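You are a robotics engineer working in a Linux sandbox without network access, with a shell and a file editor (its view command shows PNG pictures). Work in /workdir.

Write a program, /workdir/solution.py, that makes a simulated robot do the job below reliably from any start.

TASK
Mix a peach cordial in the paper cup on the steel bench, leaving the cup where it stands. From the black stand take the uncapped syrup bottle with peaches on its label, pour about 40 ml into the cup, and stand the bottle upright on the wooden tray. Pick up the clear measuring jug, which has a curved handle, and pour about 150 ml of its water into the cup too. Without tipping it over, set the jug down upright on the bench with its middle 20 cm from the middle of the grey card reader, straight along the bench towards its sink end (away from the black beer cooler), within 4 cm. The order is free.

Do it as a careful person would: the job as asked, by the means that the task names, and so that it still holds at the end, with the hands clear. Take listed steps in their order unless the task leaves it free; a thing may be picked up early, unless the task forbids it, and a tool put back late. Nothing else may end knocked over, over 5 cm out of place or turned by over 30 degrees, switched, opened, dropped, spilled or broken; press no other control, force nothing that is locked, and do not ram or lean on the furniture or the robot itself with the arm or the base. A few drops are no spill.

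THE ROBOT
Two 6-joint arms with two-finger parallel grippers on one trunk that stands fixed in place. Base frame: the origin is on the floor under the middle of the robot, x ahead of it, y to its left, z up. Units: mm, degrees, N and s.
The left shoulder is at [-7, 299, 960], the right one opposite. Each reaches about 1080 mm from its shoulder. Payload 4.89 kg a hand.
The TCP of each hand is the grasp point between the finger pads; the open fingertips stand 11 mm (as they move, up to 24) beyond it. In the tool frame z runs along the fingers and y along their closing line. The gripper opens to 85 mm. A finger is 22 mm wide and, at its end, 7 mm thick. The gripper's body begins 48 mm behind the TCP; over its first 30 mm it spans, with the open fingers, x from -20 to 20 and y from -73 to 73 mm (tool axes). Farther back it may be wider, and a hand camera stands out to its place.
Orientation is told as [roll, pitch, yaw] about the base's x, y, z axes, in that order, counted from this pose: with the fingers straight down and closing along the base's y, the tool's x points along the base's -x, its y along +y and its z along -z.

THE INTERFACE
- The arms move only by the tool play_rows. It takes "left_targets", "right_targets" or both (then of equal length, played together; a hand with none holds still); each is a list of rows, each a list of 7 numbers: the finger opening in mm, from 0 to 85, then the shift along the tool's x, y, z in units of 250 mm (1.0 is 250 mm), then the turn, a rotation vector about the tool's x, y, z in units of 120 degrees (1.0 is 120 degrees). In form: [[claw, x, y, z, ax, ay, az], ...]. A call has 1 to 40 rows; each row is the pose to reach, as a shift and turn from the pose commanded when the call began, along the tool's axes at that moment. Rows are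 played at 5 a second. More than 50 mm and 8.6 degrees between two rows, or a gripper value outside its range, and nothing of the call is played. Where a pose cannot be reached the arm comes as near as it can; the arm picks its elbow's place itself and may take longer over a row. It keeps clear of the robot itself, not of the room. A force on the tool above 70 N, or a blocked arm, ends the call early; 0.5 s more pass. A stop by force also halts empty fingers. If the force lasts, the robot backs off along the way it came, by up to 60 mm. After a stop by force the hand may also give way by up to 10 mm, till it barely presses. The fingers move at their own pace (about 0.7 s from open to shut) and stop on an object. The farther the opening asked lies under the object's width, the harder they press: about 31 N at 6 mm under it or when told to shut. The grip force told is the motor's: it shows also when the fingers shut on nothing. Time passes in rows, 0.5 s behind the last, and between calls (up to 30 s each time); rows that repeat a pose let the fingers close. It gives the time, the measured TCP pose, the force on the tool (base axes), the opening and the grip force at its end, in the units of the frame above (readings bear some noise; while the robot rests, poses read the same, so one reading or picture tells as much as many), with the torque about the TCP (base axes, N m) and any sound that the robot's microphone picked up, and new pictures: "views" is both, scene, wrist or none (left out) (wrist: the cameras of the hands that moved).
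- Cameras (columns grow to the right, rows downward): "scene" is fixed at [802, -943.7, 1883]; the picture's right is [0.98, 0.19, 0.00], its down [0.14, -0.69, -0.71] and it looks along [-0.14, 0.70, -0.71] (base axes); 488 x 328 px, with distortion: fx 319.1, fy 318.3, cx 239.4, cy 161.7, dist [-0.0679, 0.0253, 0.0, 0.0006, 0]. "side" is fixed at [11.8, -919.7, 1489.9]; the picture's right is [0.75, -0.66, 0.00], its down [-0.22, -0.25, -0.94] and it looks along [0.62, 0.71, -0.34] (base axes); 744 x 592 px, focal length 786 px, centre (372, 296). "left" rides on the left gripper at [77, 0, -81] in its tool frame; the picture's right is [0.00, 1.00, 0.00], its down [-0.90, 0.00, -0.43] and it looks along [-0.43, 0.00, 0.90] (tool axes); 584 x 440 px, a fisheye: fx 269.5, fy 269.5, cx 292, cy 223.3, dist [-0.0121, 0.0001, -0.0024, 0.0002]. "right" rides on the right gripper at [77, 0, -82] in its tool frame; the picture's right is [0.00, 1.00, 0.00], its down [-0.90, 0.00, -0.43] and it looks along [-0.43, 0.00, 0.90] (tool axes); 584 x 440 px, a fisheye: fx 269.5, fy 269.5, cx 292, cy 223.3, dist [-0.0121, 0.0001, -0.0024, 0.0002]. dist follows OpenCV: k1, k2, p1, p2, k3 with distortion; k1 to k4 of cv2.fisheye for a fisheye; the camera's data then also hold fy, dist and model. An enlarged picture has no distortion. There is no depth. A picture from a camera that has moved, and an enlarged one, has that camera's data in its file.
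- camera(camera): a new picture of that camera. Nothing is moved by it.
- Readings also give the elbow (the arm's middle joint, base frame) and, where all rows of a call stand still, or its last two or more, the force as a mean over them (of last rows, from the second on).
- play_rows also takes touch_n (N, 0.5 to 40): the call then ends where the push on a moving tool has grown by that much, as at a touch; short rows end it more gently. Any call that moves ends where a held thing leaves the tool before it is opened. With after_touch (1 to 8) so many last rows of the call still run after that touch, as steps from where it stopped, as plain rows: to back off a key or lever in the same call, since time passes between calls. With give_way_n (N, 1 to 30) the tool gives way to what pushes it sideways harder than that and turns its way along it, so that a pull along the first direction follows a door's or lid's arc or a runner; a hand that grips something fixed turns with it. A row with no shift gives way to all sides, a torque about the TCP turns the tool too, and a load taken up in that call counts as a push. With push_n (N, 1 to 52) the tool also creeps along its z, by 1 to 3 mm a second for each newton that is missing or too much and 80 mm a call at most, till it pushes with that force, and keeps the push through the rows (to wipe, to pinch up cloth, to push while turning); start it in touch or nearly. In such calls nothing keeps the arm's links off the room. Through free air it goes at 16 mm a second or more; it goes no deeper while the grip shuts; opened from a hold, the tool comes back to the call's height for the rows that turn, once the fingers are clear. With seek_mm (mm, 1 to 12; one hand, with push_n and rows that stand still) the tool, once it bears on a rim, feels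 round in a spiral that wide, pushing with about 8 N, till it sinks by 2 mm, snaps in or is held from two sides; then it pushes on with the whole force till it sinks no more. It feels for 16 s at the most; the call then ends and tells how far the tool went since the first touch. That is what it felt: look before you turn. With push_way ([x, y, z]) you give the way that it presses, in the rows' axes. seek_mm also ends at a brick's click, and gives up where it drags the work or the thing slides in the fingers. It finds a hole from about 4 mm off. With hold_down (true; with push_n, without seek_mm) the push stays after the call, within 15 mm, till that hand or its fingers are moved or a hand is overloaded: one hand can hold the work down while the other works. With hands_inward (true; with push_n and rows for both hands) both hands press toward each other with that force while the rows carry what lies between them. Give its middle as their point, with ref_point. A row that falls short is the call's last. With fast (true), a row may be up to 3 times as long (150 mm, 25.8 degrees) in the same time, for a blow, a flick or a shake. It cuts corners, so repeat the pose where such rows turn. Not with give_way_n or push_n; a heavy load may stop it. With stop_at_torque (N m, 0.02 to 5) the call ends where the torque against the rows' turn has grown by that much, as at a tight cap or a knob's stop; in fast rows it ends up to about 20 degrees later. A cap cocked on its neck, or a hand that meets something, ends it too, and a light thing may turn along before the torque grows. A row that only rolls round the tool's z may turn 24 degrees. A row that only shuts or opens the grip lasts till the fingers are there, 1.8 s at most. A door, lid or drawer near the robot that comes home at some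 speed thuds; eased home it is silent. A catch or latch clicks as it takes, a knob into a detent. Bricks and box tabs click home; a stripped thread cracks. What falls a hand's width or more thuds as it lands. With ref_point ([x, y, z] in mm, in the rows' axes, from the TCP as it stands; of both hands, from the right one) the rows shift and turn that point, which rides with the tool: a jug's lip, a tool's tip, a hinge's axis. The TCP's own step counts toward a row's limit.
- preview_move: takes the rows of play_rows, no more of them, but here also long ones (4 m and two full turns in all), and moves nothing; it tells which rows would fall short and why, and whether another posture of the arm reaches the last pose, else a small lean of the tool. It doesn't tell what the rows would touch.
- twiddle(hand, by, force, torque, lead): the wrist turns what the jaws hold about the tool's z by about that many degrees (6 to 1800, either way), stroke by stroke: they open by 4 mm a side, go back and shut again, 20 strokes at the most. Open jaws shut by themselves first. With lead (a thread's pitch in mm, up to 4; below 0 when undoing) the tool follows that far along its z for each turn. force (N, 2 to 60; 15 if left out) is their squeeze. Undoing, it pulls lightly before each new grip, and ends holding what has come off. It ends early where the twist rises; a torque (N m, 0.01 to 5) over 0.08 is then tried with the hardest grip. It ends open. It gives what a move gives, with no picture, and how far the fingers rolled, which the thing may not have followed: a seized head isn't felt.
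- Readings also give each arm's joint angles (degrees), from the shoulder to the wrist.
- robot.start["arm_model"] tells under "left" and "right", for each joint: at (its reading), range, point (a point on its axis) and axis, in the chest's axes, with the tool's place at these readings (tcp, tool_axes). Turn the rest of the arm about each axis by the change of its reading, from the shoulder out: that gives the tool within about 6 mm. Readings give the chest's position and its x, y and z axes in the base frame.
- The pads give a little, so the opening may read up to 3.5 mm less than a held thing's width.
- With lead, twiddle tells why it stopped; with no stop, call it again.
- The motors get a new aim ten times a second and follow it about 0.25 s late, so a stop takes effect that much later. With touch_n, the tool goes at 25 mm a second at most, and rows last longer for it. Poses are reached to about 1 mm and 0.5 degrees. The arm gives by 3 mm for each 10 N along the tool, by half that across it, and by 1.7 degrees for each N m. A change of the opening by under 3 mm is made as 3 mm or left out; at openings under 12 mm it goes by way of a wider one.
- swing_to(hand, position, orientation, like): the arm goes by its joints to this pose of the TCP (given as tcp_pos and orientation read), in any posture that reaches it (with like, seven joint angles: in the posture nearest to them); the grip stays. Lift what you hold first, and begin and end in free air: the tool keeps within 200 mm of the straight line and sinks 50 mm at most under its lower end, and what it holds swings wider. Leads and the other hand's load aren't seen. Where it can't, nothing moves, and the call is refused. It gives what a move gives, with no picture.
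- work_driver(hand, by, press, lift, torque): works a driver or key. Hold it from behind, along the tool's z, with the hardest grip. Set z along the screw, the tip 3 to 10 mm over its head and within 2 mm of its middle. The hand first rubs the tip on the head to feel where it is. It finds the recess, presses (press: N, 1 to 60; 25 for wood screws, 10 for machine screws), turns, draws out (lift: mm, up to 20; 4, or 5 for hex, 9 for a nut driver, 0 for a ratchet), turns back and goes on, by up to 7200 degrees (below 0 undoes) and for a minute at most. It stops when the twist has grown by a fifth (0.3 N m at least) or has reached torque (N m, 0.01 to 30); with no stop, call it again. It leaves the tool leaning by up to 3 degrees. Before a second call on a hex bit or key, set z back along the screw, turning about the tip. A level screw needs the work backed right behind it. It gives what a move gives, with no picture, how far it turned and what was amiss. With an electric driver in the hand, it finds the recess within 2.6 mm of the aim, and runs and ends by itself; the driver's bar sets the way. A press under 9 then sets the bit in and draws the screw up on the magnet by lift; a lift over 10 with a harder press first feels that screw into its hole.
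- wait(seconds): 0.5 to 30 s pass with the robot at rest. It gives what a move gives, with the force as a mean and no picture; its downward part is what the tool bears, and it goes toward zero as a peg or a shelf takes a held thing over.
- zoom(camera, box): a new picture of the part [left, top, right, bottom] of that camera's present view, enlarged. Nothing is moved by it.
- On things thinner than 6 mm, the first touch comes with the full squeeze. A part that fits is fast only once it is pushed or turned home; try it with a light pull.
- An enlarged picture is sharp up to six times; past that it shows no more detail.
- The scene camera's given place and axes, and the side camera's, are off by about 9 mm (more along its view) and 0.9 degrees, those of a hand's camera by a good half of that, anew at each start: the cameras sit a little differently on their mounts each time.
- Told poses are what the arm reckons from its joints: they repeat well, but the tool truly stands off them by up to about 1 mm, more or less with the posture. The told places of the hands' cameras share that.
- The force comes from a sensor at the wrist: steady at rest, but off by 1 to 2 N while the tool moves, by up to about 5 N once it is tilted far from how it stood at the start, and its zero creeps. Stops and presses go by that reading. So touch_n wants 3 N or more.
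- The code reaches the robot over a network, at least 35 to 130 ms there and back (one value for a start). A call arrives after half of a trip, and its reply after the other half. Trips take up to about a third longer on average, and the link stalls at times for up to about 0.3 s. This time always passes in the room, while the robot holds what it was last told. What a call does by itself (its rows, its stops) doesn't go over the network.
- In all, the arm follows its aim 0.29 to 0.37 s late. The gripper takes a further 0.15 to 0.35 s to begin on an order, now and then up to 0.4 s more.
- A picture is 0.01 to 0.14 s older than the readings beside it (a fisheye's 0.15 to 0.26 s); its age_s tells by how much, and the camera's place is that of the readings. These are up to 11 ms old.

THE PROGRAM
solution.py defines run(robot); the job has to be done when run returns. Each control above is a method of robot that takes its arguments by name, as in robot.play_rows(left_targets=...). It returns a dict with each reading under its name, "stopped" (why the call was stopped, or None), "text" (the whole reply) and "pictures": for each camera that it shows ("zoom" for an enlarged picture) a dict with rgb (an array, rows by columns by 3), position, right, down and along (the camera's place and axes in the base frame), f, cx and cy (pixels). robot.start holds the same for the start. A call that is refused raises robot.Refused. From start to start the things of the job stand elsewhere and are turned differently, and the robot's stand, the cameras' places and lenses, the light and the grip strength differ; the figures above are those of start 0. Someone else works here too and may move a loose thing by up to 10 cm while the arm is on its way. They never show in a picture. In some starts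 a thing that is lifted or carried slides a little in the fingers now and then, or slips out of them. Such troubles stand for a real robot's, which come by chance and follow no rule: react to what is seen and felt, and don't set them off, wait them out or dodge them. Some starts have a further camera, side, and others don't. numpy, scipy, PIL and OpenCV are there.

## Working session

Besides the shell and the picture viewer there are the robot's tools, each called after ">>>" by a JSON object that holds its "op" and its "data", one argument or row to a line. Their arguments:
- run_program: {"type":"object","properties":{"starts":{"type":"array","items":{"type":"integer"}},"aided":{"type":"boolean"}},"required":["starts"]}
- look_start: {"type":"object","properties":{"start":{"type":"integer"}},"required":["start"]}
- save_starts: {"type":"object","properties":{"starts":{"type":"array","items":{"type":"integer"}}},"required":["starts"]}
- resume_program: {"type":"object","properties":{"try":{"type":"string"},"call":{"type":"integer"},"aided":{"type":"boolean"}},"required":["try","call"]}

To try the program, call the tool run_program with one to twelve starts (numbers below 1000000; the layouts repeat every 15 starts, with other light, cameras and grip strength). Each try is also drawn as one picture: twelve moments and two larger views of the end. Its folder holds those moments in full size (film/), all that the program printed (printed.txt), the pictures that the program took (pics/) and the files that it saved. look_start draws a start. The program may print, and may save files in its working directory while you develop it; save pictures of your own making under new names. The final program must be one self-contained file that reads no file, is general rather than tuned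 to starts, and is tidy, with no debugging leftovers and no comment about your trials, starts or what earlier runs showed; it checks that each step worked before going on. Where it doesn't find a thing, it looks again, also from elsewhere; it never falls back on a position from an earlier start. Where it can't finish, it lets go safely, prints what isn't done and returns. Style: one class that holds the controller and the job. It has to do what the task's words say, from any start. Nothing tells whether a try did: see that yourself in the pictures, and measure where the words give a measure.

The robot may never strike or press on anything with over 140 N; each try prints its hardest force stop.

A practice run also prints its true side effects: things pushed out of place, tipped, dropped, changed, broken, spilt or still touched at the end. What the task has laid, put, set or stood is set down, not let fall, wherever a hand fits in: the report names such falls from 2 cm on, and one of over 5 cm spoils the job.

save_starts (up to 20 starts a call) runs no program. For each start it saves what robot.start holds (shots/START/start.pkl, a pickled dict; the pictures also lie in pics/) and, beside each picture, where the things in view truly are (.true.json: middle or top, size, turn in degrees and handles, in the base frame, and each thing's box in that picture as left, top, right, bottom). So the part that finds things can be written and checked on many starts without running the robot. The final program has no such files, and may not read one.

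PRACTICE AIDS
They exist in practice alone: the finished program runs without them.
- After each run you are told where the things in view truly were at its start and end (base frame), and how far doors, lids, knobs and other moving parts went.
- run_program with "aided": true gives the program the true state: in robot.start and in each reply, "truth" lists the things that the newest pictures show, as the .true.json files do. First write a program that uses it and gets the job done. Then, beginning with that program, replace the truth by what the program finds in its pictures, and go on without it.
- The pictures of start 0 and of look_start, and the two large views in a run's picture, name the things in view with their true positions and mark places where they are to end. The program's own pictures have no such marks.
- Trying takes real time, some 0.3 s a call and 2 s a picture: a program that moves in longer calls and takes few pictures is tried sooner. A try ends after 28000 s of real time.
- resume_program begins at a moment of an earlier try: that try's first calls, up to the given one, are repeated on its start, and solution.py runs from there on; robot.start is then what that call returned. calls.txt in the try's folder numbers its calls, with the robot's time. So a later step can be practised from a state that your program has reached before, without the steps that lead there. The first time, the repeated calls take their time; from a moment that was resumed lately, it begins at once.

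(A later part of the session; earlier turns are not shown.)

```bash
cd /workdir && cat src/c_motion.py src/d_look.py
```

```text
class Cordial:
    """The controller and the job. A step that can't go on raises RuntimeError and is tried afresh."""

    def __init__(self, robot):
        self.robot = robot
        self.random = np.random.default_rng(1)
        self.state = dict(robot.start)
        self.aim = {hand: self.pose(hand) for hand in OTHER}
        self.opening = {hand: 85.0 for hand in OTHER}
        self.lenses = {hand: make_lens(robot.start["pictures"][hand]) for hand in OTHER}
        self.corrections = {}
        self.room = NEAREST_ROOM
        self.furniture = dict(FURNITURE)
        self.things = {}
        self.reaching = {}
        self.held = {}
        self.setbacks = 0
        self.unfit = set()
        self.pouring = None
        self.level = CUP_FLOOR
        self.syrup = 0.0

    # ---- Readings and plain moves

    def note(self, reply):
        self.state.update(reply)
        return reply

    def pose(self, hand):
        angles = Rotation.from_euler("xyz", self.state[hand + "_orientation"], degrees=True)
        return np.array(self.state[hand + "_tcp_pos"], float), angles.as_matrix() @ FINGERS_DOWN

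    def joints(self, hand):
        return np.array(self.state[hand + "_joint angles"], float)[[0, 1, 3, 4, 5, 6]]

    def wrist(self, hand):
        return 1 if self.joints(hand)[4] > 0 else -1

    def width(self, hand):
        return self.state[hand + "_grip_width"]

    def rest(self, seconds):
        self.note(self.robot.wait(seconds=seconds))

    def bearing_force(self, hand):
        """The downward force on the resting tool."""
        self.rest(1.0)
        return -self.state[hand + "_mean force"][2]

    def whim(self):
        """Chance that lets other choices come first after setbacks."""
        return self.random.normal(0, 4 * max(self.setbacks - 1, 0))

    def load_pose(self, hand):
        return compose(self.pose(hand), self.held[hand].in_tool)

    def has_hold(self, hand):
        least, most = self.held[hand].widths
        return least < self.width(hand) < most

    def play(self, hand, poses, opening=None, fine=False, **options):
        """Plays the poses and returns why the arm stopped early, if it did.

        Fine moves count from the last commanded pose, so that small steps add up exactly.
        """
        if opening is not None:
            self.opening[hand] = float(opening)
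        while poses:
            origin = invert(self.aim[hand] if fine else self.pose(hand))
            steps = [compose(origin, pose) for pose in poses[:40]]
            shifts = np.array([shift for shift, _ in steps])
            spins = Rotation.from_matrix([axes for _, axes in steps]).as_rotvec(degrees=True)
            count = np.argmax(np.r_[np.linalg.norm(spins, axis=1), 180] > 160)
            rows = np.column_stack([np.full(len(steps), self.opening[hand]), shifts / 250, spins / 120])[:count]
            stopped = self.note(self.robot.play_rows(**{hand + "_targets": rows.tolist()}, **options))["stopped"]
            aim, here, poses = poses[count - 1], self.pose(hand), poses[count:]
            if not stopped and (np.linalg.norm(here[0] - aim[0]) > 8 or angle_between(here[1], aim[1]) > 4):
                stopped = "fell short"
            self.aim[hand] = here if stopped else aim
            if stopped:
                return stopped
        return None

    def follow(self, hand, poses, opening=None, **options):
        """Plays the poses and checks that the hand got there with what it holds."""
        stopped = self.play(hand, poses, opening, **options)
        if stopped:
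            raise RuntimeError(f"the {hand} arm {stopped}")
        if hand in self.held and not self.has_hold(hand):
            raise RuntimeError(f"the {hand} hand has lost its hold")

    def set_fingers(self, hand, opening):
        self.play(hand, [self.aim[hand]] * 5, opening, fine=True)

    # ---- Free ways

    def body(self, hand, joints=None):
        """The spheres of an arm with its load, as it stands or at each of the given joint angles."""
        in_tool = np.vstack([finger_spheres(self.width(hand)), load_spheres(self.held.get(hand))])
        centres, radii = arm_spheres(hand, self.joints(hand) if joints is None else joints, in_tool)
        return centres.reshape(-1, 3), np.tile(radii, len(centres))

    def in_room(self, points):
        return (points - self.room[0]) @ self.room[1]

    def room_gaps(self, centres, radii, touching=(), wariness=1.0):
        """The gaps from spheres to all that stands above the bench top; those to loose things divided by wariness."""
        boxes = [box for box in self.furniture.values() if box[5] > BENCH_TOP]
        gaps = box_distance(self.in_room(centres), boxes) - radii
        for name, pose in self.things.items():
            if name not in touching:
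                gaps = np.minimum(gaps, (thing_distance(name, pose, centres) - radii) / wariness)
        return gaps

    def clearances(self, hand, joints, grip=None, opening=None, other="as it stands", **how):
        """For each row of joint angles, the least gap between the arm or what it grips and anything else."""
        joints = np.atleast_2d(joints)
        result = np.full(len(joints), -math.inf)
        within = ~np.isnan(joints[:, 0])
        if not within.any():
            return result
        if opening is None:
            opening = grip.widths[1] if grip else max(self.width(hand), self.opening[hand])
        load = load_spheres(grip)
        centres, radii = arm_spheres(hand, joints[within], np.vstack([finger_spheres(opening), load]))
        own = len(radii) - len(load)
        tops = [box for box in self.furniture.values() if box[5] <= BENCH_TOP]
        gaps = [self.room_gaps(centres, radii, **how).min(axis=1),
                (box_distance(self.in_room(centres[:, :own]), tops) - radii[:own]).min(axis=1),
                (box_distance(centres, TRUNK) - radii).min(axis=1),
                own_gaps(centres, radii)]
        other = self.body(OTHER[hand]) if isinstance(other, str) else other
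        if other is not None:
            gaps.append(gaps_between(centres, radii, other[0][None], other[1]) - 10)
        result[within] = np.min(gaps, axis=0)
        return result

    def path_clearance(self, hand, poses, wrist, **how):
        joints = inverse_path(hand, poses, wrist)
        return -math.inf if np.isnan(joints).any() else self.clearances(hand, joints, **how).min()

    def route(self, hand, goal, margin, **how):
        """Poses that take the empty hand to the goal's joint angles clear of everything, or None."""
        ends, wrist = np.array([self.joints(hand), goal]), self.wrist(hand)
        at_ends = self.clearances(hand, ends, **how)

        def leg(a, b):
            path = joint_line(hand, a, b)
            poses = list(zip(*forward(hand, path)[:2]))
            need = (at_ends - 3 + 0.6 * np.abs(path[:, None] - ends).max(axis=2)).min(axis=1)
            free = self.clearances(hand, inverse_path(hand, poses, wrist), **how) >= np.minimum(need, margin)
            return poses if free.all() else None

        direct = leg(*ends)
        if direct:
            return direct
        backed_off = [(tcp + up * UP - back * axes[:, 2], axes) for tcp, axes in zip(*forward(hand, ends)[:2])
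                      for up, back in ((90, 0), (60, 70), (0, 90), (180, 50), (260, 0))]
        others = ends[0] + (ends[1] - ends[0]) * self.random.uniform(0, 1, (400, 6))
        others += self.random.normal(0, 22, others.shape)
        vias = inverse(hand, backed_off + list(zip(*forward(hand, others)[:2])), wrist)
        gaps = self.clearances(hand, vias, **how)
        nodes, gaps = np.vstack([ends, vias[gaps >= margin]]), np.r_[margin, margin, gaps[gaps >= margin]]
        scaled, strides = nodes * [1.5, 1.5, 1.2, 1, 0.8, 0.5], np.minimum(gaps, 80) / 2
        return cheapest_chain(cdist(scaled, scaled) + 10, strides, lambda a, b: leg(nodes[a], nodes[b]))

    def travel(self, hand, pose, wrist=1, opening=None):
        """Takes the empty hand to the pose, with its wrist bent the given way."""
        goal = inverse(hand, [pose], wrist)[0]
        if self.clearances(hand, goal, opening=opening)[0] < 5:
            raise RuntimeError(f"the {hand} hand has no room where it should go")
        if wrist != self.wrist(hand):
            self.turn_wrist_over(hand)
        self.travel_to_joints(hand, goal, opening)

    def travel_to_joints(self, hand, goal, opening=None):
        """Keeps well away from the loose things where there is room, since someone may have moved them."""
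        widest = max(self.width(hand), opening or 0)
        for margin, wariness in ((35, 3.0), (30, 2.0), (25, 1.3), (15, 1.0), (15, 1.0)):
            path = self.route(hand, goal, margin, wariness=wariness, opening=widest)
            if path:
                return self.follow(hand, path, opening)
        raise RuntimeError(f"there is no free way for the {hand} arm")

    def park(self, hand):
        if np.linalg.norm(self.pose(hand)[0] - PARKING[hand][0]) > 20:
            self.travel(hand, PARKING[hand], opening=85)

    def turn_wrist_over(self, hand):
        """Swings the fifth joint through zero, in the free air over the arm's own side."""
        sides = {1: np.array([-62.0, -28, 104, 150, 25, -80]), -1: np.array([-62.0, -28, 104, 10, -25, 60])}
        wrist = self.wrist(hand)
        self.travel_to_joints(hand, sides[wrist])
        goal = sides[-wrist]
        tcp, axes, _ = forward(hand, goal)
        angles = Rotation.from_matrix(axes[0] @ FINGERS_DOWN).as_euler("xyz", degrees=True)
        self.note(self.robot.swing_to(hand=hand, position=tcp[0].tolist(), orientation=angles.tolist(),
                                      like=np.insert(goal, 2, 0.0).tolist()))
        self.aim[hand] = self.pose(hand)
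        if self.wrist(hand) == wrist:
            raise RuntimeError(f"the {hand} wrist didn't turn over")

    def carry_path(self, grip, start, goal, margin, **how):
        """Poses for carrying a thing upright from one pose to another, as low and direct as can be, or None."""
        spin = Rotation.from_matrix(goal[1] @ start[1].T).as_rotvec(degrees=True)[2]
        arm, axes = tool_for(grip, (np.zeros(3), turn(UP, -spin) @ goal[1]))

        def poses(states):
            turns = Rotation.from_rotvec(np.outer(states[:, 3], UP), degrees=True).as_matrix()
            return list(zip(states[:, :3] + turns @ arm, turns @ axes))

        def spare(states, joints):
            need = at_ends - 50 / margin + 0.3 * np.maximum(cdist(states, ends) - 40, 0)
            return self.clearances(grip.hand, joints, grip, **how) - np.minimum(need.min(axis=1), margin)

        def leg(a, b):
            count = math.ceil(max(np.linalg.norm((b - a)[:3]) / 16, abs(b[3] - a[3]) / 4, 1))
            states = np.linspace(a, b, count + 1)
            path = poses(states)
            joints = inverse_path(grip.hand, path, grip.wrist)
            return path[1:] if not np.isnan(joints).any() and spare(states, joints).min() >= 0 else None

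        for whole_spin in (spin, spin - math.copysign(360, spin))[:1 + (abs(spin) > 90)]:
            ends = np.array([[*start[0], 0], [*goal[0], whole_spin]])
            at_ends = self.clearances(grip.hand, inverse(grip.hand, poses(ends), grip.wrist), grip, **how)
            if at_ends[0] < -15 or at_ends[1] < 0:
                return None
            vias, low = np.zeros((0, 4)), ends[:, 2].min()
            for rise in (0, 30, 60, 90, 120, 155):
                others = ends[0] + (ends[1] - ends[0]) * self.random.uniform(0, 1, (700, 2))[:, [0, 0, 0, 1]]
                others += self.random.normal(0, [130, 130, 0, 25], others.shape)
                nearby = [end + [*(far * heading(way)), 0] for end in ends
                          for way in range(0, 360, 30 if rise else 10) for far in (way / 12 if rise else 70, 110)]
                level = np.vstack([nearby, others])
                level[:, 2] = low + rise
                vias = np.vstack([level, vias[self.random.uniform(0, 1, len(vias)) < 0.6]])
                spares = in_parts(lambda part: spare(part, inverse(grip.hand, poses(part), grip.wrist)), vias, 300)
                vias, strides = vias[spares >= 0], 15 + np.r_[10, 10, np.minimum(spares[spares >= 0], 70)]
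                nodes = np.vstack([ends, vias])
                scaled, height = nodes * [1, 1, 1, 2], (nodes[:, None, 2] + nodes[:, 2]) / 2 - low
                path = cheapest_chain(cdist(scaled, scaled) * (1 + height / 80) + 15, strides,
                                      lambda a, b: leg(nodes[a], nodes[b]))
                if path:
                    righting = line(tool_for(grip, start), poses(ends)[0], 10, 3)
                    return [compose(pose, grip.in_tool) for pose in righting + path]
        return None

    # ---- Looking

    def look(self, hand, target=None, size=None):
        """A view from the resting hand; enlarged to size mm around the target, if there is one."""
        tool, lens = self.pose(hand), self.lenses[hand]
        lens.pose = compose(tool, (CAMERA_PLACE, CAMERA_AXES))
        box = size and zoom_box(lens, target, size)
        if box:
            picture = self.note(self.robot.zoom(camera=hand, box=box))["pictures"]["zoom"]
        else:
            picture = self.note(self.robot.camera(camera=hand))["pictures"][hand]
        other = OTHER[hand]
        centres, radii = arm_spheres(other, self.joints(other), finger_spheres(self.width(other)))
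        knuckles = [(12, side * (self.width(hand) / 4 + 14), -50, 21) for side in (-1, 1)]
        own = np.vstack([finger_spheres(self.width(hand)), knuckles, HAND_SPHERES[:1]])
        view = make_view(hand, picture, np.vstack([tool[0] + own[:, :3] @ tool[1].T, centres[0]]),
                         np.r_[own[:, 3] + 1, radii])
        view.mount = lens.pose
        if self.corrections:
            correct_view(view, *self.corrections[hand])
        return view

    def mark(self, name):
        return self.things[name][0] + SIGHTS[name].height * UP

    def floor(self, places):
        """The height of the bench top or the tray's floor at the places."""
        if "tray" not in self.things:
            return BENCH_TOP
        middle, axes = self.things["tray"]
        return BENCH_TOP + TRAY_FLOOR * (np.abs((places - middle) @ axes)[..., :2] < TRAY_HALF).all(axis=-1)

    def find(self, name, views, box, least):
        """Looks for a thing within the box, notes where it is and tells whether it was found."""
        if name == "bottle":
            feet = level_grid(box, BENCH_TOP, 2.0).reshape(-1, 3)
            feet[:, 2] = self.floor(feet)
            others = [box for title, box in self.furniture.items() if title.endswith(" bottles")]
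            if others:
                feet = feet[box_distance(self.in_room(feet + 50 * UP), others) > 15]
            found = find_bottle(views[0], feet, np.eye(3))
        else:
            found = {"cup": find_cup, "jug": find_jug, "reader": find_reader, "tray": find_tray}[name](views, box)
        return self.accept(name, *found, least)

    def accept(self, name, pose, score, least):
        """Notes a sighting if it is good enough. A bottle in the row on the stand is no longer part of that row."""
        if score < least:
            return False
        self.things[name] = pose
        if name == "bottle" and box_distance(self.in_room(pose[0] + UP), [FURNITURE["bottles"]]) < 0:
            self.furniture.pop("bottles", None)
            self.furniture.update(other_bottles(self.in_room(pose[0])))
        return True

    def survey(self):
        """Looks over the bench with both hands and finds the room and the things."""
        views = []
        for hand in OTHER:
            for spot in SURVEY[hand]:
                change = self.random.uniform(-1, 1, 5) * [40, 60, 30, 20, 10] * bool(self.corrections)
                pose = looking_down(*(spot + change))
                if self.clearances(hand, inverse(hand, [pose], 1))[0] > 20:
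                    self.travel(hand, pose)
                    self.rest(0.5)
                    views.append(self.look(hand))
            self.park(hand)
        if not self.corrections:
            errors = mount_errors(views)
            for hand in OTHER:
                tints = np.vstack([view.tint[view.clear > 0] for view in views if view.hand == hand])
                self.corrections[hand] = errors[hand], np.median(tints, axis=0)
            for view in views:
                correct_view(view, *self.corrections[view.hand])
        room, score = find_bench(views)
        if score < 0.5:
            raise RuntimeError("the bench isn't found")
        self.room = room
        x, y = room[0][:2]
        for name in ("cup", "jug", "reader", "tray"):
            self.find(name, views, (x + 30, x + 660, y - 950, y - 30), SIGHTS[name].far)
        self.accept("bottle", *find_peaches([view for view in views if view.hand == "left"],
                                            (x + 200, x + 700, y - 60, y + 260)), SIGHTS["bottle"].far)
        missing = set(SIGHTS) - set(self.things)
        if missing:
            raise RuntimeError("not found: " + ", ".join(sorted(missing)))
        self.inspect("right", "jug")
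        self.park("right")
        self.inspect("left", "cup")

    def viewpoint(self, hand, name, wrist, near):
        """A free pose with a clear view of a thing, as near as can be to the given joint angles."""
        target, count = self.mark(name), 900
        sides, slants = self.random.uniform(0, 360, count), self.random.uniform(*SIGHTS[name].slants, count)
        distances = self.random.uniform(280, 650, count) + 0.4 * SIGHTS[name].size
        eyes = np.array([target + far * (turn(heading(side), slant) @ UP)
                         for side, slant, far in zip(sides, slants, distances)])
        poses = [camera_pose(eye, target, self.random.uniform(0, 360)) for eye in eyes]
        joints = inverse(hand, poses, wrist)
        gaps = self.clearances(hand, joints, opening=85, wariness=2.0)
        sights = target + (eyes - target)[:, None] * np.linspace(0.2, 1, 14)[:, None]
        centres, radii = self.body(OTHER[hand])
        seen = np.minimum(self.room_gaps(sights, 0, touching=(name,)).min(axis=1),
                          gaps_between(sights, np.zeros(14), centres[None], radii))
        merits = (2 * np.minimum(gaps, 45) + np.minimum(seen, 60) - 0.25 * distances
                  - 0.3 * np.linalg.norm(np.nan_to_num(joints) - near, axis=1))
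        merits[(gaps < 18) | (seen < 5)] = -math.inf
        if merits.max() == -math.inf:
            raise RuntimeError(f"the {hand} hand has no view of the {name}")
        return poses[merits.argmax()]

    def inspect(self, hand, name, wrist=None, near=None):
        """Takes a close look at where a thing was. If it has gone, it must be found and then seen from elsewhere."""
        wrist, last_seen = wrist or self.wrist(hand), self.things[name]

        def seek(reach, least=SIGHTS[name].near):
            view = self.look(hand, self.mark(name), SIGHTS[name].size + reach)
            return self.find(name, [view], box_around(self.things[name][0], reach), least)

        for _ in range(5):
            self.travel(hand, self.viewpoint(hand, name, wrist, self.joints(hand) if near is None else near), wrist, 85)
            self.rest(0.5)
            if seek(15):
                return
            self.things[name] = last_seen
            if seek(45) or seek(140, SIGHTS[name].far):
                seek(15)
            near = self.joints(hand) + self.random.normal(0, 40, 6)
        self.things[name] = last_seen
        raise RuntimeError(f"the {name} isn't found")

    def confirm(self, hand, name):
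        """Checks from where the hand is that a thing is still in its place, and refines that place."""
        self.rest(0.5)
        pose, least = self.things[name], SIGHTS[name].again
        view = self.look(hand, self.mark(name), SIGHTS[name].size + 10)
        if name == "bottle":
            found = self.find(name, [view], box_around(pose[0], 10), least)
        elif name == "cup":
            found = self.accept(name, *fit_cup(view, pose, (8, 4, 2)), least)
        else:
            fitted, score = fit_jug([view], pose)
            found = self.accept(name, pose, score * (np.linalg.norm(fitted[0] - pose[0]) < 7), least)
        if not found:
            raise RuntimeError(f"the {name} isn't where it was")
```

```bash
cd /workdir && cat src/b_view.py src/b_find.py
```

```text
# ---- Pictures

def make_lens(picture):
    axes = np.column_stack([picture["right"], picture["down"], picture["along"]]).astype(float)
    return SimpleNamespace(pose=(np.array(picture["position"], float), axes),
                           focal=np.array([picture["f"], picture.get("fy", picture["f"])], float),
                           centre=np.array([picture["cx"], picture["cy"]], float) - 0.5,
                           size=np.array(picture["rgb"].shape[1::-1]),
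                           fisheye=picture["dist"] if picture.get("model") == "fisheye" else None)


def make_view(hand, picture, centres, radii):
    """A picture of a hand's camera with its geometry, and a mask of where the given spheres leave it clear."""
    view = make_lens(picture)
    view.hand, view.rgb = hand, np.ascontiguousarray(picture["rgb"])
    columns, rows = view.size.tolist()
    rays = own_rays(view, np.stack(np.meshgrid(np.arange(0, columns, 4), np.arange(0, rows, 4)), -1) + 1.5)
    centres = (centres - view.pose[0]) @ view.pose[1]
    hidden = (rays @ centres.T > np.sqrt(np.maximum(rowdot(centres, centres) - radii ** 2, 0))).any(axis=-1)
    hidden |= rays[..., 2] < math.cos(math.radians(60))
    view.clear = cv2.resize(np.uint8(~hidden), (columns, rows), interpolation=cv2.INTER_NEAREST)
    view.clear[[0, 1, -2, -1]] = view.clear[:, [0, 1, -2, -1]] = 0
    logs = np.log(np.float32(view.rgb) + 12)
    view.light = logs.mean(axis=2)
    view.tint = cv2.GaussianBlur(logs[..., :2] - logs[..., 1:], (0, 0), 0.7)
    return view


def nudged(pose, change):
    """The pose after a shift and a turn (a rotation vector) in its own axes."""
    return compose(pose, (change[:3], Rotation.from_rotvec(change[3:], degrees=True).as_matrix()))


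def correct_view(view, error, cast):
    """Takes the error of the camera's mount and its colour cast out of a view."""
    view.pose = compose(nudged(view.mount, error), compose(invert(view.mount), view.pose))
    view.tint = view.tint - np.float32(cast)


def lens_bend(view, angle):
    return 1 + sum(k * angle ** (2 * i + 2) for i, k in enumerate(view.fisheye))


def own_rays(view, at):
    """The directions of pixels in the camera's own axes."""
    flat = (at - view.centre) / view.focal
    if view.fisheye is None:
        return unit(np.concatenate([flat, np.ones_like(flat[..., :1])], -1))
    seen = angle = np.linalg.norm(flat, axis=-1, keepdims=True) + 1e-9
    for _ in range(5):
        angle = seen / lens_bend(view, angle)
    return np.concatenate([flat / seen * np.sin(angle), np.cos(angle)], -1)


def pixels(view, points):
    """Where points of the base frame show in a view."""
    own = (points - view.pose[0]) @ view.pose[1]
    if view.fisheye is None:
        return own[..., :2] / np.maximum(own[..., 2:], 1e-3) * view.focal + view.centre
    aside = np.linalg.norm(own[..., :2], axis=-1, keepdims=True) + 1e-9
    angle = np.minimum(np.arctan2(aside, own[..., 2:]), 1.5)
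    return own[..., :2] / aside * angle * lens_bend(view, angle) * view.focal + view.centre


def zoom_box(lens, target, size):
    """The part of a fisheye's picture that shows size mm around the target, if enlarging it shows more."""
    half = max(lens.focal[0] * size / np.linalg.norm(target - lens.pose[0]) + 5, 37)
    if half > 150:
        return None
    middle = np.clip(pixels(lens, target), half, lens.size - half)
    rays = own_rays(lens, middle + half * np.array([(0, 0), (-1, -1), (-1, 1), (1, -1), (1, 1)]))
    spread = np.ptp(rays[:, :2] / np.maximum(rays[:, 2:], 0.01), axis=0).max()
    return [int(edge) for edge in (*(middle - half), *(middle + half))] if spread * rays[0, 2] < 1.7 else None


def sample(view, image, points):
    """The image's values at a two-dimensional array of points; NaN where these are out of sight."""
    at = np.clip(pixels(view, points), -1e4, 1e4).astype(np.float32)
    values = cv2.remap(np.float32(image), at, None, cv2.INTER_LINEAR)
    values[cv2.remap(view.clear, at, None, cv2.INTER_NEAREST) == 0] = np.nan
    return values


def in_parts(rate, places, size=10000):
    """The rating of each of very many places."""
    return np.concatenate([rate(part) for part in np.array_split(places, 1 + len(places) // size)])


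def level_grid(box, z, step):
    """Points on the level z within the box (x0, x1, y0, y1)."""
    x, y = np.meshgrid(np.arange(box[0], box[1], step), np.arange(box[2], box[3], step), indexing="ij")
    return np.stack([x, y, np.full(x.shape, z)], -1).astype(float)


def box_around(place, reach):
    return place[0] - reach, place[0] + reach, place[1] - reach, place[1] + reach


def mean_of_seen(values, axis=0, least=0.0):
    """The mean without the NaNs, pulled towards zero where fewer than least values are there."""
    seen = np.isfinite(values).sum(axis=axis)
    return np.nansum(values, axis=axis) / np.maximum(seen, max(least, 1e-9))


def mosaic(views, images, grid):
    """What the views agree on at the points of the grid."""
    with warnings.catch_warnings():
        warnings.simplefilter("ignore")
        return np.nanmedian([sample(view, image, grid) for view, image in zip(views, images)], axis=0)


def moved(image, by):
    """The image as read that many cells further on."""
    matrix = np.float32([[1, 0, by[1]], [0, 1, by[0]]])
    return cv2.warpAffine(image, matrix, image.shape[1::-1], flags=cv2.INTER_LINEAR | cv2.WARP_INVERSE_MAP,
                          borderValue=math.nan)


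def peak(scores):
    return np.unravel_index(np.argmax(np.nan_to_num(scores, nan=-1e9)), scores.shape)


def mount_errors(views):
    """How each hand's camera sits off its told pose, from marks that several views share."""
    sift = cv2.SIFT_create(1500, contrastThreshold=0.015)
    marks = []
    for view in views:
        points, looks = sift.detectAndCompute(cv2.cvtColor(view.rgb, cv2.COLOR_RGB2GRAY),
                                              cv2.erode(view.clear, np.ones((9, 9), np.uint8)))
        marks.append((own_rays(view, np.array([point.pt for point in points]) - 0.25), looks))
    pairs = []
    for a, b in itertools.combinations(range(len(views)), 2):
        matches = cv2.BFMatcher().knnMatch(marks[a][1], marks[b][1], k=2)
        good = np.array([(m.queryIdx, m.trainIdx) for m, second in matches if m.distance < 0.75 * second.distance])
        if len(good) and np.linalg.norm(views[a].pose[0] - views[b].pose[0]) > 40:
            pairs.append((a, b, marks[a][0][good[:, 0]], marks[b][0][good[:, 1]]))

    def misses(errors):
        """For each pair of rays, the angles by which they miss each other and the bench top."""
        poses = [nudged(view.pose, errors[:6] if view.hand == "left" else errors[6:]) for view in views]
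        angles, heights = [], []
        for a, b, from_a, from_b in pairs:
            p, q, between = from_a @ poses[a][1].T, from_b @ poses[b][1].T, poses[b][0] - poses[a][0]
            across = np.cross(p, q)
            angles.append(across @ between / np.sqrt(np.sum(np.cross(between, p) ** 2 + np.cross(between, q) ** 2, 1)))
            far = rowdot(np.cross(between, q), across) / rowdot(across, across)
            heights.append((poses[a][0][2] + far * p[:, 2] - BENCH_TOP) / np.abs(far) * np.linalg.norm(across, axis=1))
        return np.degrees(np.concatenate(angles)), np.degrees(np.concatenate(heights))

    def residuals(errors):
        angles, heights = misses(errors)
        return np.r_[softened(np.r_[angles[near], heights[on_bench] / 1.5] / scale), errors / spread]

    errors, spread = np.zeros(12), np.tile([3.5, 3.5, 8.0, 0.35, 0.35, 0.35], 2)
    for scale in (0.8, 0.3, 0.15, 0.1):
        angles, heights = misses(errors)
        near = np.abs(angles) < 4 * scale
        on_bench = near & (np.abs(heights) < 2 * scale) & (scale < 0.2)
        errors = least_squares(residuals, errors, x_scale=spread, max_nfev=25).x
    return {"left": errors[:6], "right": errors[6:]}


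def softened(residuals):
    """Residuals that give wild ones little say in a least squares fit."""
    return np.sign(residuals) * np.sqrt(np.log1p(residuals ** 2))


# ---- Finding things. Each finder gives a pose and a score from 0 to 1 for how well the pictures bear it out.

def find_bench(views):
    """The room's frame, from the bench's front edge and the edge at its cooler end."""
    step = 3.0
    grid = level_grid((0, 1400, -900, 750), BENCH_TOP, step)
    light = mosaic(views, [view.light for view in views], grid).astype(np.float32)
    rises = [np.tanh((moved(light, way) - moved(light, -way)) / 0.12) for way in (np.array([1, 0]), np.array([0, -1]))]
    best = (None, -1.0)
    for yaw in np.arange(-12, 12.1, 0.5):
        matrix = cv2.getRotationMatrix2D((300, 140), -yaw, 1)
        front, end = (cv2.warpAffine(np.nan_to_num(rise), matrix, rise.shape[::-1]) for rise in rises)
        front = cv2.blur(front, (270, 1), anchor=(269, 0), borderType=cv2.BORDER_CONSTANT)
        end = cv2.blur(end, (1, 200), anchor=(0, 0), borderType=cv2.BORDER_CONSTANT)
        scores = (front + end) / 2
        scores[:78] = scores[230:] = scores[:, :270] = 0
        row, column = peak(scores)
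        if scores[row, column] > best[1]:
            at = cv2.invertAffineTransform(matrix) @ [column, row, 1]
            corner = grid[0, 0] * [1, 1, 0] + step * np.array([at[1], at[0], 0])
            best = (corner, turn(UP, yaw)), scores[row, column]
    return best


def dark_line(inside, on, outside):
    return np.minimum(inside, outside) - on


def bright_rim(inside, on, outside):
    return np.abs(inside - outside)


def find_ring(views, box, z, radius):
    """The middle of the circle on the level z along which the views best show a dark line."""
    step, pad = 2.0, math.ceil(radius / 2) + 3
    grid = level_grid(np.array(box) + np.array([-1, 1, -1, 1]) * pad * step, z, step)
    rows, columns = np.array(grid.shape[:2]) - 2 * pad
    total, count = np.zeros((rows, columns)), np.zeros((rows, columns))
    for view in views:
        blur = max(0.5, 0.8 * view.focal[0] / (view.pose[0][2] - z))
        light = sample(view, cv2.GaussianBlur(view.light, (0, 0), blur), grid)
        for angle in range(0, 360, 10):
            cells = [np.rint(pad + (radius + out) / step * heading(angle)[:2]).astype(int) for out in (-4, 0, 4)]
            votes = np.tanh(dark_line(*(light[i:i + rows, j:j + columns] for i, j in cells)) / 0.12)
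            total += np.nan_to_num(np.maximum(votes, -0.2))
            count += np.isfinite(votes)
    scores = total / np.maximum(count, 30 if len(views) < 3 else 90)
    row, column = peak(scores)
    return grid[row + pad, column + pad]


def fit_outline(views, pose, outline, spread, contrast, reaches):
    """Moves the pose, about as far as spread allows, till its outline (points, outward ways) lies on the pictures'."""
    points, ways = outline
    free = np.flatnonzero(spread)
    change = np.zeros(6)

    def residuals(values):
        change[free] = values
        place, axes = nudged(pose, change)
        misses = [rowdot(pixels(view, place + points[keep] @ axes.T) - found, normals)
                  for view, keep, found, normals in sightings]
        return np.r_[softened(np.concatenate(misses) / max(reach / 3, 0.5)), values / np.array(spread)[free]]

    for reach in reaches:
        place, axes = nudged(pose, change)
        sightings = [trace(view, place + points @ axes.T, ways @ axes.T, axes[:, 2], contrast, reach) for view in views]
        if sum(keep.sum() for _, keep, _, _ in sightings) < 10:
            return pose, 0.0
        fit = least_squares(residuals, change[free], x_scale=np.array(spread)[free])
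        residuals(fit.x)
    return nudged(pose, change), np.sum(np.abs(fit.fun[:-len(free)]) < 1.1) / len(points) / len(views)


def trace(view, points, ways, up, contrast, reach):
    """Where the view shows a line or edge near the points: which of them, the pixels (in mm) and the normals."""
    at = pixels(view, points)
    along = unit(pixels(view, points + 0.1 * np.cross(up, ways)) - at)
    normals = along[:, ::-1] * [1, -1]
    per_mm = view.focal[0] / np.linalg.norm(points - view.pose[0], axis=1, keepdims=True)
    offsets = np.arange(-reach, reach + 0.01, 0.1)
    light = np.where(view.clear, cv2.GaussianBlur(view.light, (0, 0), 0.8), np.nan).astype(np.float32)
    width = np.maximum(1.0, 2.0 / per_mm) * (2.2 if contrast is dark_line else 0.6)
    across = [at[:, None] + ((offsets + side * width) * per_mm)[..., None] * normals[:, None] for side in (-1, 0, 1)]
    strips = [cv2.remap(light, np.float32(strip), None, cv2.INTER_LINEAR, borderValue=math.nan) for strip in across]
    strength = np.nan_to_num(contrast(*strips))
    keep = strength.max(axis=1) > 0.04
    found = at + offsets[strength.argmax(axis=1), None] * per_mm * normals
    return view, keep, found[keep], (normals / per_mm)[keep]


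def grain_of(view):
    """The way that edges run at each pixel, as a vector at twice their angle, the longer the clearer they are."""
    light = cv2.GaussianBlur(view.light, (0, 0), 0.9)
    slope = (cv2.Sobel(light, -1, 1, 0) + 1j * cv2.Sobel(light, -1, 0, 1)) / 8
    grain = slope ** 2 / (np.abs(slope) ** 2 + 0.012 ** 2)
    return cv2.GaussianBlur(np.dstack([grain.real, grain.imag]), (0, 0), 1.3)


def runs_along(view, grain, curves):
    """For each point of each curve, from 1 where the view's edges run along the curve to -1 where they cross it."""
    along = unit(np.gradient(pixels(view, curves), axis=1)) @ [1, 1j]
    return -(sample(view, grain, curves) @ [1, -1j] * along ** 2).real


def jug_rim():
    """Points along the jug's rim and spout, and the outward way at each."""
    angles = np.r_[np.arange(-40, 40, 2.5), np.arange(40, 320, 4)]
    radii = JUG_RIM + 12 * np.exp(-(angles / 17) ** 2)
    points = np.array([-radius * heading(angle) + (JUG_HEIGHT - 1) * UP for angle, radius in zip(angles, radii)])
    return points, unit(np.cross(np.roll(points, -1, 0) - np.roll(points, 1, 0), UP))


def fit_cup(view, pose, reaches):
    """Moves the cup's pose to where the view shows the far side and the flanks of its rim."""
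    middle = pose[0] + (CUP_HEIGHT - CUP_ROLL) * UP
    ways = np.array([heading(bearing(middle - view.pose[0]) + angle) for angle in range(-117, 118, 3)])
    sights = unit(middle + CUP_RADIUS * ways - view.pose[0])
    outward = unit(np.cross(sights, np.cross(ways, UP)))
    outward *= np.sign(rowdot(outward, ways))[:, None]
    points = (CUP_RADIUS - CUP_ROLL) * ways + CUP_ROLL * outward + (CUP_HEIGHT - CUP_ROLL) * UP
    return fit_outline([view], standing(pose[0]), (points, ways), [5, 5, 0, 0, 0, 0], bright_rim, reaches)


def cup_scores(view, places):
    """How much it looks as if a white cup with two brown bands stood at each of the places."""
    front = unit((view.pose[0] - places) * [1, 1, 0])
    aside = np.cross(UP, front)

    def brown(z, angles=(-55, -30, 0, 30, 55)):
        ways = np.array([heading(angle) for angle in angles]) * (30 + 13 * z / CUP_HEIGHT)
        points = places[:, None] + ways[:, :1] * front[:, None] + ways[:, 1:2] * aside[:, None] + z * UP
        return sample(view, view.tint.sum(axis=2), points)

    white = np.maximum(np.maximum(brown(57), brown(102)), -0.1)
    bands = np.tanh((np.minimum(np.minimum(brown(34), brown(81)), 0.6) - white) / 0.25).mean(axis=1)
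    return bands - np.tanh(np.maximum(brown(104, (120, 180, 240)), 0) / 0.6).mean(axis=1) / 2


def find_cup(views, box):
    """Of the few places where the views best show the cup's bands, the one where they also show its rim."""
    def banded(places):
        scores = np.array([in_parts(lambda part: cup_scores(view, part), places) for view in views])
        return mean_of_seen(np.maximum(scores, 0), least=min(2, len(views)))

    places = level_grid(box, BENCH_TOP, 5.0).reshape(-1, 3)
    scores, found = banded(places), [(None, 0.0)]
    while len(found) < 5 and scores.max() > 0.12:
        nearby = level_grid(box_around(places[scores.argmax()], 8), BENCH_TOP, 1.5).reshape(-1, 3)
        bands = banded(nearby)
        place = nearby[bands.argmax()]
        pose, score = max((fit_cup(view, standing(place), (7, 4, 2)) for view in views), key=lambda fit: fit[1])
        found.append((pose, score * min(0.4 + 1.5 * bands.max(), 1)))
        scores[np.linalg.norm(places - place, axis=1) < CUP_RADIUS] = 0
    return max(found, key=lambda fit: fit[1])


def cup_bore(z):
    return CUP_FLOOR_BORE + (CUP_TOP_BORE - CUP_FLOOR_BORE) * (z - CUP_FLOOR) / (CUP_HEIGHT - CUP_FLOOR)


def cup_volume(level):
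    a, b = cup_bore(CUP_FLOOR) - 0.4, cup_bore(level) - 0.4
    return math.pi / 3000 * (level - CUP_FLOOR) * (a * a + a * b + b * b)


def far_wall(view, cup):
    """The light on the cup's far inner wall, by direction and by height; NaN where the near rim hides it."""
    ways = np.array([heading(bearing(cup[0] - view.pose[0]) + angle) for angle in range(-60, 61, 2)])
    points = ways[:, None] * cup_bore(WALL_HEIGHTS)[:, None] + WALL_HEIGHTS[:, None] * UP
    eye = view.pose[0] - cup[0]
    at_rim = points + (eye - points) * (CUP_HEIGHT - points[..., 2:]) / (eye[2] - points[..., 2:])
    values = sample(view, cv2.GaussianBlur(view.light, (0, 0), 1.0), cup[0] + points)
    values[(np.hypot(at_rim[..., 0], at_rim[..., 1]) > CUP_TOP_BORE - 3) & (rowdot(at_rim, ways[30]) < 0)] = np.nan
    return values


def floor_light(wall):
    """How light the cup's floor is against the upper part of its wall."""
    return mean_of_seen(wall[:, WALL_HEIGHTS < 2], None) - mean_of_seen(wall[:, WALL_HEIGHTS > 45], None)


def cup_level(wall, before, edge):
    """The height, not far from the one before, at which the drink meets the wall, and how clear that edge is."""
    rise = (np.roll(wall, -5, axis=1) - np.roll(wall, 5, axis=1))[:, 5:-5]
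    heights = WALL_HEIGHTS[5:-5]
    shown = ndimage.gaussian_filter1d(mean_of_seen(np.tanh(rise / edge), least=15), 3)
    shown *= (heights > before - 5) & (heights < before + 25)
    near = np.abs(heights - heights[shown.argmax()]) < 3
    edges = np.nan_to_num(rise[:, near])
    edges = edges[edges.max(axis=1) > 0.5 * np.percentile(edges.max(axis=1), 75)]
    if not len(edges):
        return CUP_FLOOR, 0.0
    levels = np.sort(heights[near][edges.argmax(axis=1)])
    return levels[len(levels) // 4:len(levels) - len(levels) // 4].mean(), shown.max()


def fit_jug(views, pose):
    return fit_outline(views, pose, jug_rim(), [5, 5, 0, 0, 0, 4], dark_line, (5, 3, 2))


def find_jug(views, box):
    """The jug, by its rim; its turn by the spout, the gap that this leaves in the circle, and the handle's edges."""
    ways = np.array([heading(angle) for angle in range(0, 360, 4)])
    circle = JUG_RIM * ways + (JUG_HEIGHT - 1) * UP
    middle = standing(find_ring(views, box, BENCH_TOP + JUG_HEIGHT - 1, JUG_RIM))
    place = fit_outline(views, middle, (circle, ways), [5, 5, 0, 0, 0, 0], dark_line, (3, 2))[0][0]
    rim = jug_rim()[0]
    marks = [(1.0, rim[np.hypot(rim[:, 0], rim[:, 1]) > JUG_RIM + 3]), (-0.5, circle[42:49])]
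    marks += [(0.5, np.array([(x, y, JUG_HEIGHT - 9) for x in range(63, 88, 2)])) for y in (-10.5, 10.5)]
    yaws, grains = np.arange(0, 360, 2), [grain_of(view) for view in views]
    shown = np.zeros(len(yaws))
    for weight, curve in marks:
        curves = place + np.array([curve @ turn(UP, yaw).T for yaw in yaws])
        votes = [runs_along(view, grain, curves) for view, grain in zip(views, grains)]
        shown += weight * ndimage.uniform_filter1d(mean_of_seen(np.hstack(votes), 1, len(curve)), 3, mode="wrap")
    pose, score = fit_jug(views, standing(place, yaws[shown.argmax()]))
    return pose, score * (1.0 if shown.max() > 0.45 else 0.4)


def find_reader(views, box):
    """The card reader, by its red and green keys and its dark display."""
    step = 2.0
    grid = level_grid(np.array(box) + [-130, 130, -130, 130], BENCH_TOP + 26, step)
    tint = cv2.GaussianBlur(mosaic(views, [view.tint[..., 0] for view in views], grid).astype(np.float32), (3, 3), 2)
    red, green = np.tanh(tint / 0.5), np.tanh(-tint / 0.2)
    light = mosaic(views, [view.light for view in views], grid + 14 * UP).astype(np.float32)
    frame = [((x, side * 27), (x, side * 36)) for x in (-14, 3, 19) for side in (-1, 1)]
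    frame += [((19, y), (30, y)) for y in (-20, 0, 20)]
    best = (None, 0.0)
    for yaw in range(0, 360, 2):
        def at(image, x, y):
            return moved(image, turn(UP, yaw) @ [x, y, 0] / step)
        keys = np.nan_to_num([at(red, -74, 16), at(green, -74, -16)])
        if keys.min(axis=0).max() > 0.2:
            display = np.mean([np.tanh((at(light, *outer) - at(light, *inner)) / 0.6) for inner, outer in frame], 0)
            scores = np.nan_to_num(keys.sum(axis=0) + display) / 3 * (keys.min(axis=0) > 0.2)
            best = max(best, (standing(grid[peak(scores)], yaw), scores.max()), key=lambda found: found[1])
    return best


def find_tray(views, box):
    """The tray, as the box whose outline covers the wood colour in all views."""
    wood = [np.float32((view.tint[..., 0] > 0.1) & (view.tint[..., 1] > 0.3)) for view in views]
    grid = level_grid(np.array(box) + [-200, 200, -200, 200], BENCH_TOP + 30, 4.0)
    found = np.uint8(mean_of_seen(np.array([sample(view, image, grid) for view, image in zip(views, wood)])) > 0.65)
    found = cv2.morphologyEx(found, cv2.MORPH_CLOSE, np.ones((5, 5)))
    found = cv2.morphologyEx(found, cv2.MORPH_OPEN, np.ones((15, 15)))
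    _, labels, stats, _ = cv2.connectedComponentsWithStats(found)
    if len(stats) < 2:
        return None, 0.0
    middle = grid[labels == 1 + stats[1:, cv2.CC_STAT_AREA].argmax()].mean(axis=0)
    x, y = TRAY_HALF
    corners = np.array([(a * x, b * y, z) for a in np.linspace(-1, 1, 5) for b in (-1, 1) for z in (0, 50)]
                       + [(a * x, b * y / 2, 75) for a in (-1, 1) for b in (-1, 1)])
    weights = [np.where(view.clear, 2 * image - 1, 0) for view, image in zip(views, wood)]

    def cover(values):
        place, axes = standing(values[:2], values[2])
        total = area = 0
        for view, weight in zip(views, weights):
            hull = cv2.convexHull(np.int32(np.clip(pixels(view, place + corners @ axes.T), -3e3, 3e3) * 8))
            inside = cv2.fillConvexPoly(np.zeros_like(view.clear), hull, 1, shift=3) * view.clear
            total, area = total + weight[inside > 0].sum(), area + np.count_nonzero(inside)
        return total, total / max(area, 1)

    start = np.array(max(([*middle[:2], yaw] for yaw in range(0, 180, 15)), key=lambda values: cover(values)[0]))
    fit = minimize(lambda values: -cover(values)[0], start, method="Nelder-Mead",
                   options={"initial_simplex": start + np.vstack([np.zeros(3), np.diag([-30, 30, 8])]),
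                            "xatol": 1, "fatol": 1e9})
    return standing(fit.x[:2], fit.x[2]), cover(fit.x)[1]


def find_peaches(views, box):
    """The bottle whose label has a spot with the colour of peaches."""
    grid = level_grid(box, BENCH_TOP + 68, 3.0)
    peachy = [np.clip(((view.tint - [0.32, 0.08]) / [0.15, 0.12]).min(axis=2), 0, 1) for view in views]
    colours = [sample(view, image, grid) for view, image in zip(views, peachy)]
    scores = cv2.GaussianBlur(mean_of_seen(np.array(colours), least=min(2, len(views))), (0, 0), 3)
    spot = grid[peak(scores)]
    away = unit((spot - np.mean([view.pose[0] for view in views], axis=0)) * [1, 1, 0])
    return standing(spot + BOTTLE_RADIUS * away), scores.max()


def neck_scores(view, places, axis):
    """How much it looks as if a bottle along the axis had its neck's gold stripe around each of the places."""
    front = view.pose[0] - places
    front = unit(front - np.outer(front @ axis, axis))
    aside = np.cross(axis, front)
    gold = np.maximum(np.minimum(view.tint[..., 0] * 2, view.tint[..., 1]), 0.05)

    def read(image, marks):
        marks = np.array([(NECK_RADIUS * math.sqrt(max(1 - (y / NECK_RADIUS) ** 2, 0)), y, z) for y, z in marks])
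        return sample(view, image, places[:, None] + marks[:, :1] * front[:, None] + marks[:, 1:2] * aside[:, None]
                      + marks[:, 2:] * axis)

    across = (-12.5, -10, -5, 0, 5, 10, 12.5)
    stripe, over, band = ([(y, z) for y in across] for z in (0, 4.5, -6.5))
    beside = read(gold, [(-16.5, 0), (16.5, 0)])
    coloured = np.tanh((read(gold, stripe) - (read(gold, over) + read(gold, band)) / 2) / 0.22).mean(axis=1)
    lighter = np.tanh((read(view.light, stripe) - read(view.light, band)) / 0.5).mean(axis=1)
    ends = np.tanh((read(gold, stripe)[:, [0, -1]] - beside) / 0.3).mean(axis=1)
    return np.nan_to_num(0.5 * coloured + 0.3 * lighter + 0.2 * ends)


def find_bottle(view, feet, axes):
    """Of the places for a bottle's foot, the one for which the view shows its neck; the middle ones are likelier."""
    middle = feet.mean(axis=0)
    farthest = rowdot(feet - middle, feet - middle).max()
    for _ in range(2):
        scores = in_parts(lambda part: neck_scores(view, part, axes[:, 2]), feet + STRIPE_HEIGHT * axes[:, 2])
        best = np.argmax(scores - 0.15 * rowdot(feet - middle, feet - middle) / farthest)
        foot = feet[best]
        feet = level_grid(box_around(foot, 5), foot[2], 0.4).reshape(-1, 3)
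    return (foot, axes), scores[best]


def outline_scores(view, places, axes):
    """How well the view's edges run along the outline of a bottle at each of the poses, and not just outside it."""
    grain, z = grain_of(view), np.arange(110.0, 272, 3)
    radii = np.interp(z, *BOTTLE_PROFILE)
    eye = ((view.pose[0] - places)[:, None] @ axes).transpose(2, 0, 1)
    aside = np.arccos(np.clip((radii - np.gradient(radii, z) * (z - eye[2])) / np.hypot(*eye[:2]), -1, 1))
    votes = []
    for way in np.arctan2(eye[1], eye[0]) + [aside, -aside]:
        on, outside = (places[:, None] + np.stack([r * np.cos(way), r * np.sin(way), z + 0 * way], -1)
                       @ axes.transpose(0, 2, 1) for r in (radii - 0.5, radii + 1.8))
        votes.append(runs_along(view, grain, on) - 0.7 * runs_along(view, grain, outside))
    return mean_of_seen(np.hstack(votes), 1, 25)


def rim_scores(view, places, axes):
    """How well the view shows the rim of a jug at each of the poses."""
    points, ways = jug_rim()
    light = cv2.GaussianBlur(view.light, (0, 0), 1.2)
    strips = (places[:, None] + (points + out * ways)[::2] @ axes.transpose(0, 2, 1) for out in (-2.5, 0, 2.5))
    votes = np.tanh(dark_line(*(sample(view, light, strip) for strip in strips)) / 0.15)
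    return mean_of_seen(np.maximum(votes, -0.2), 1, 12)
```

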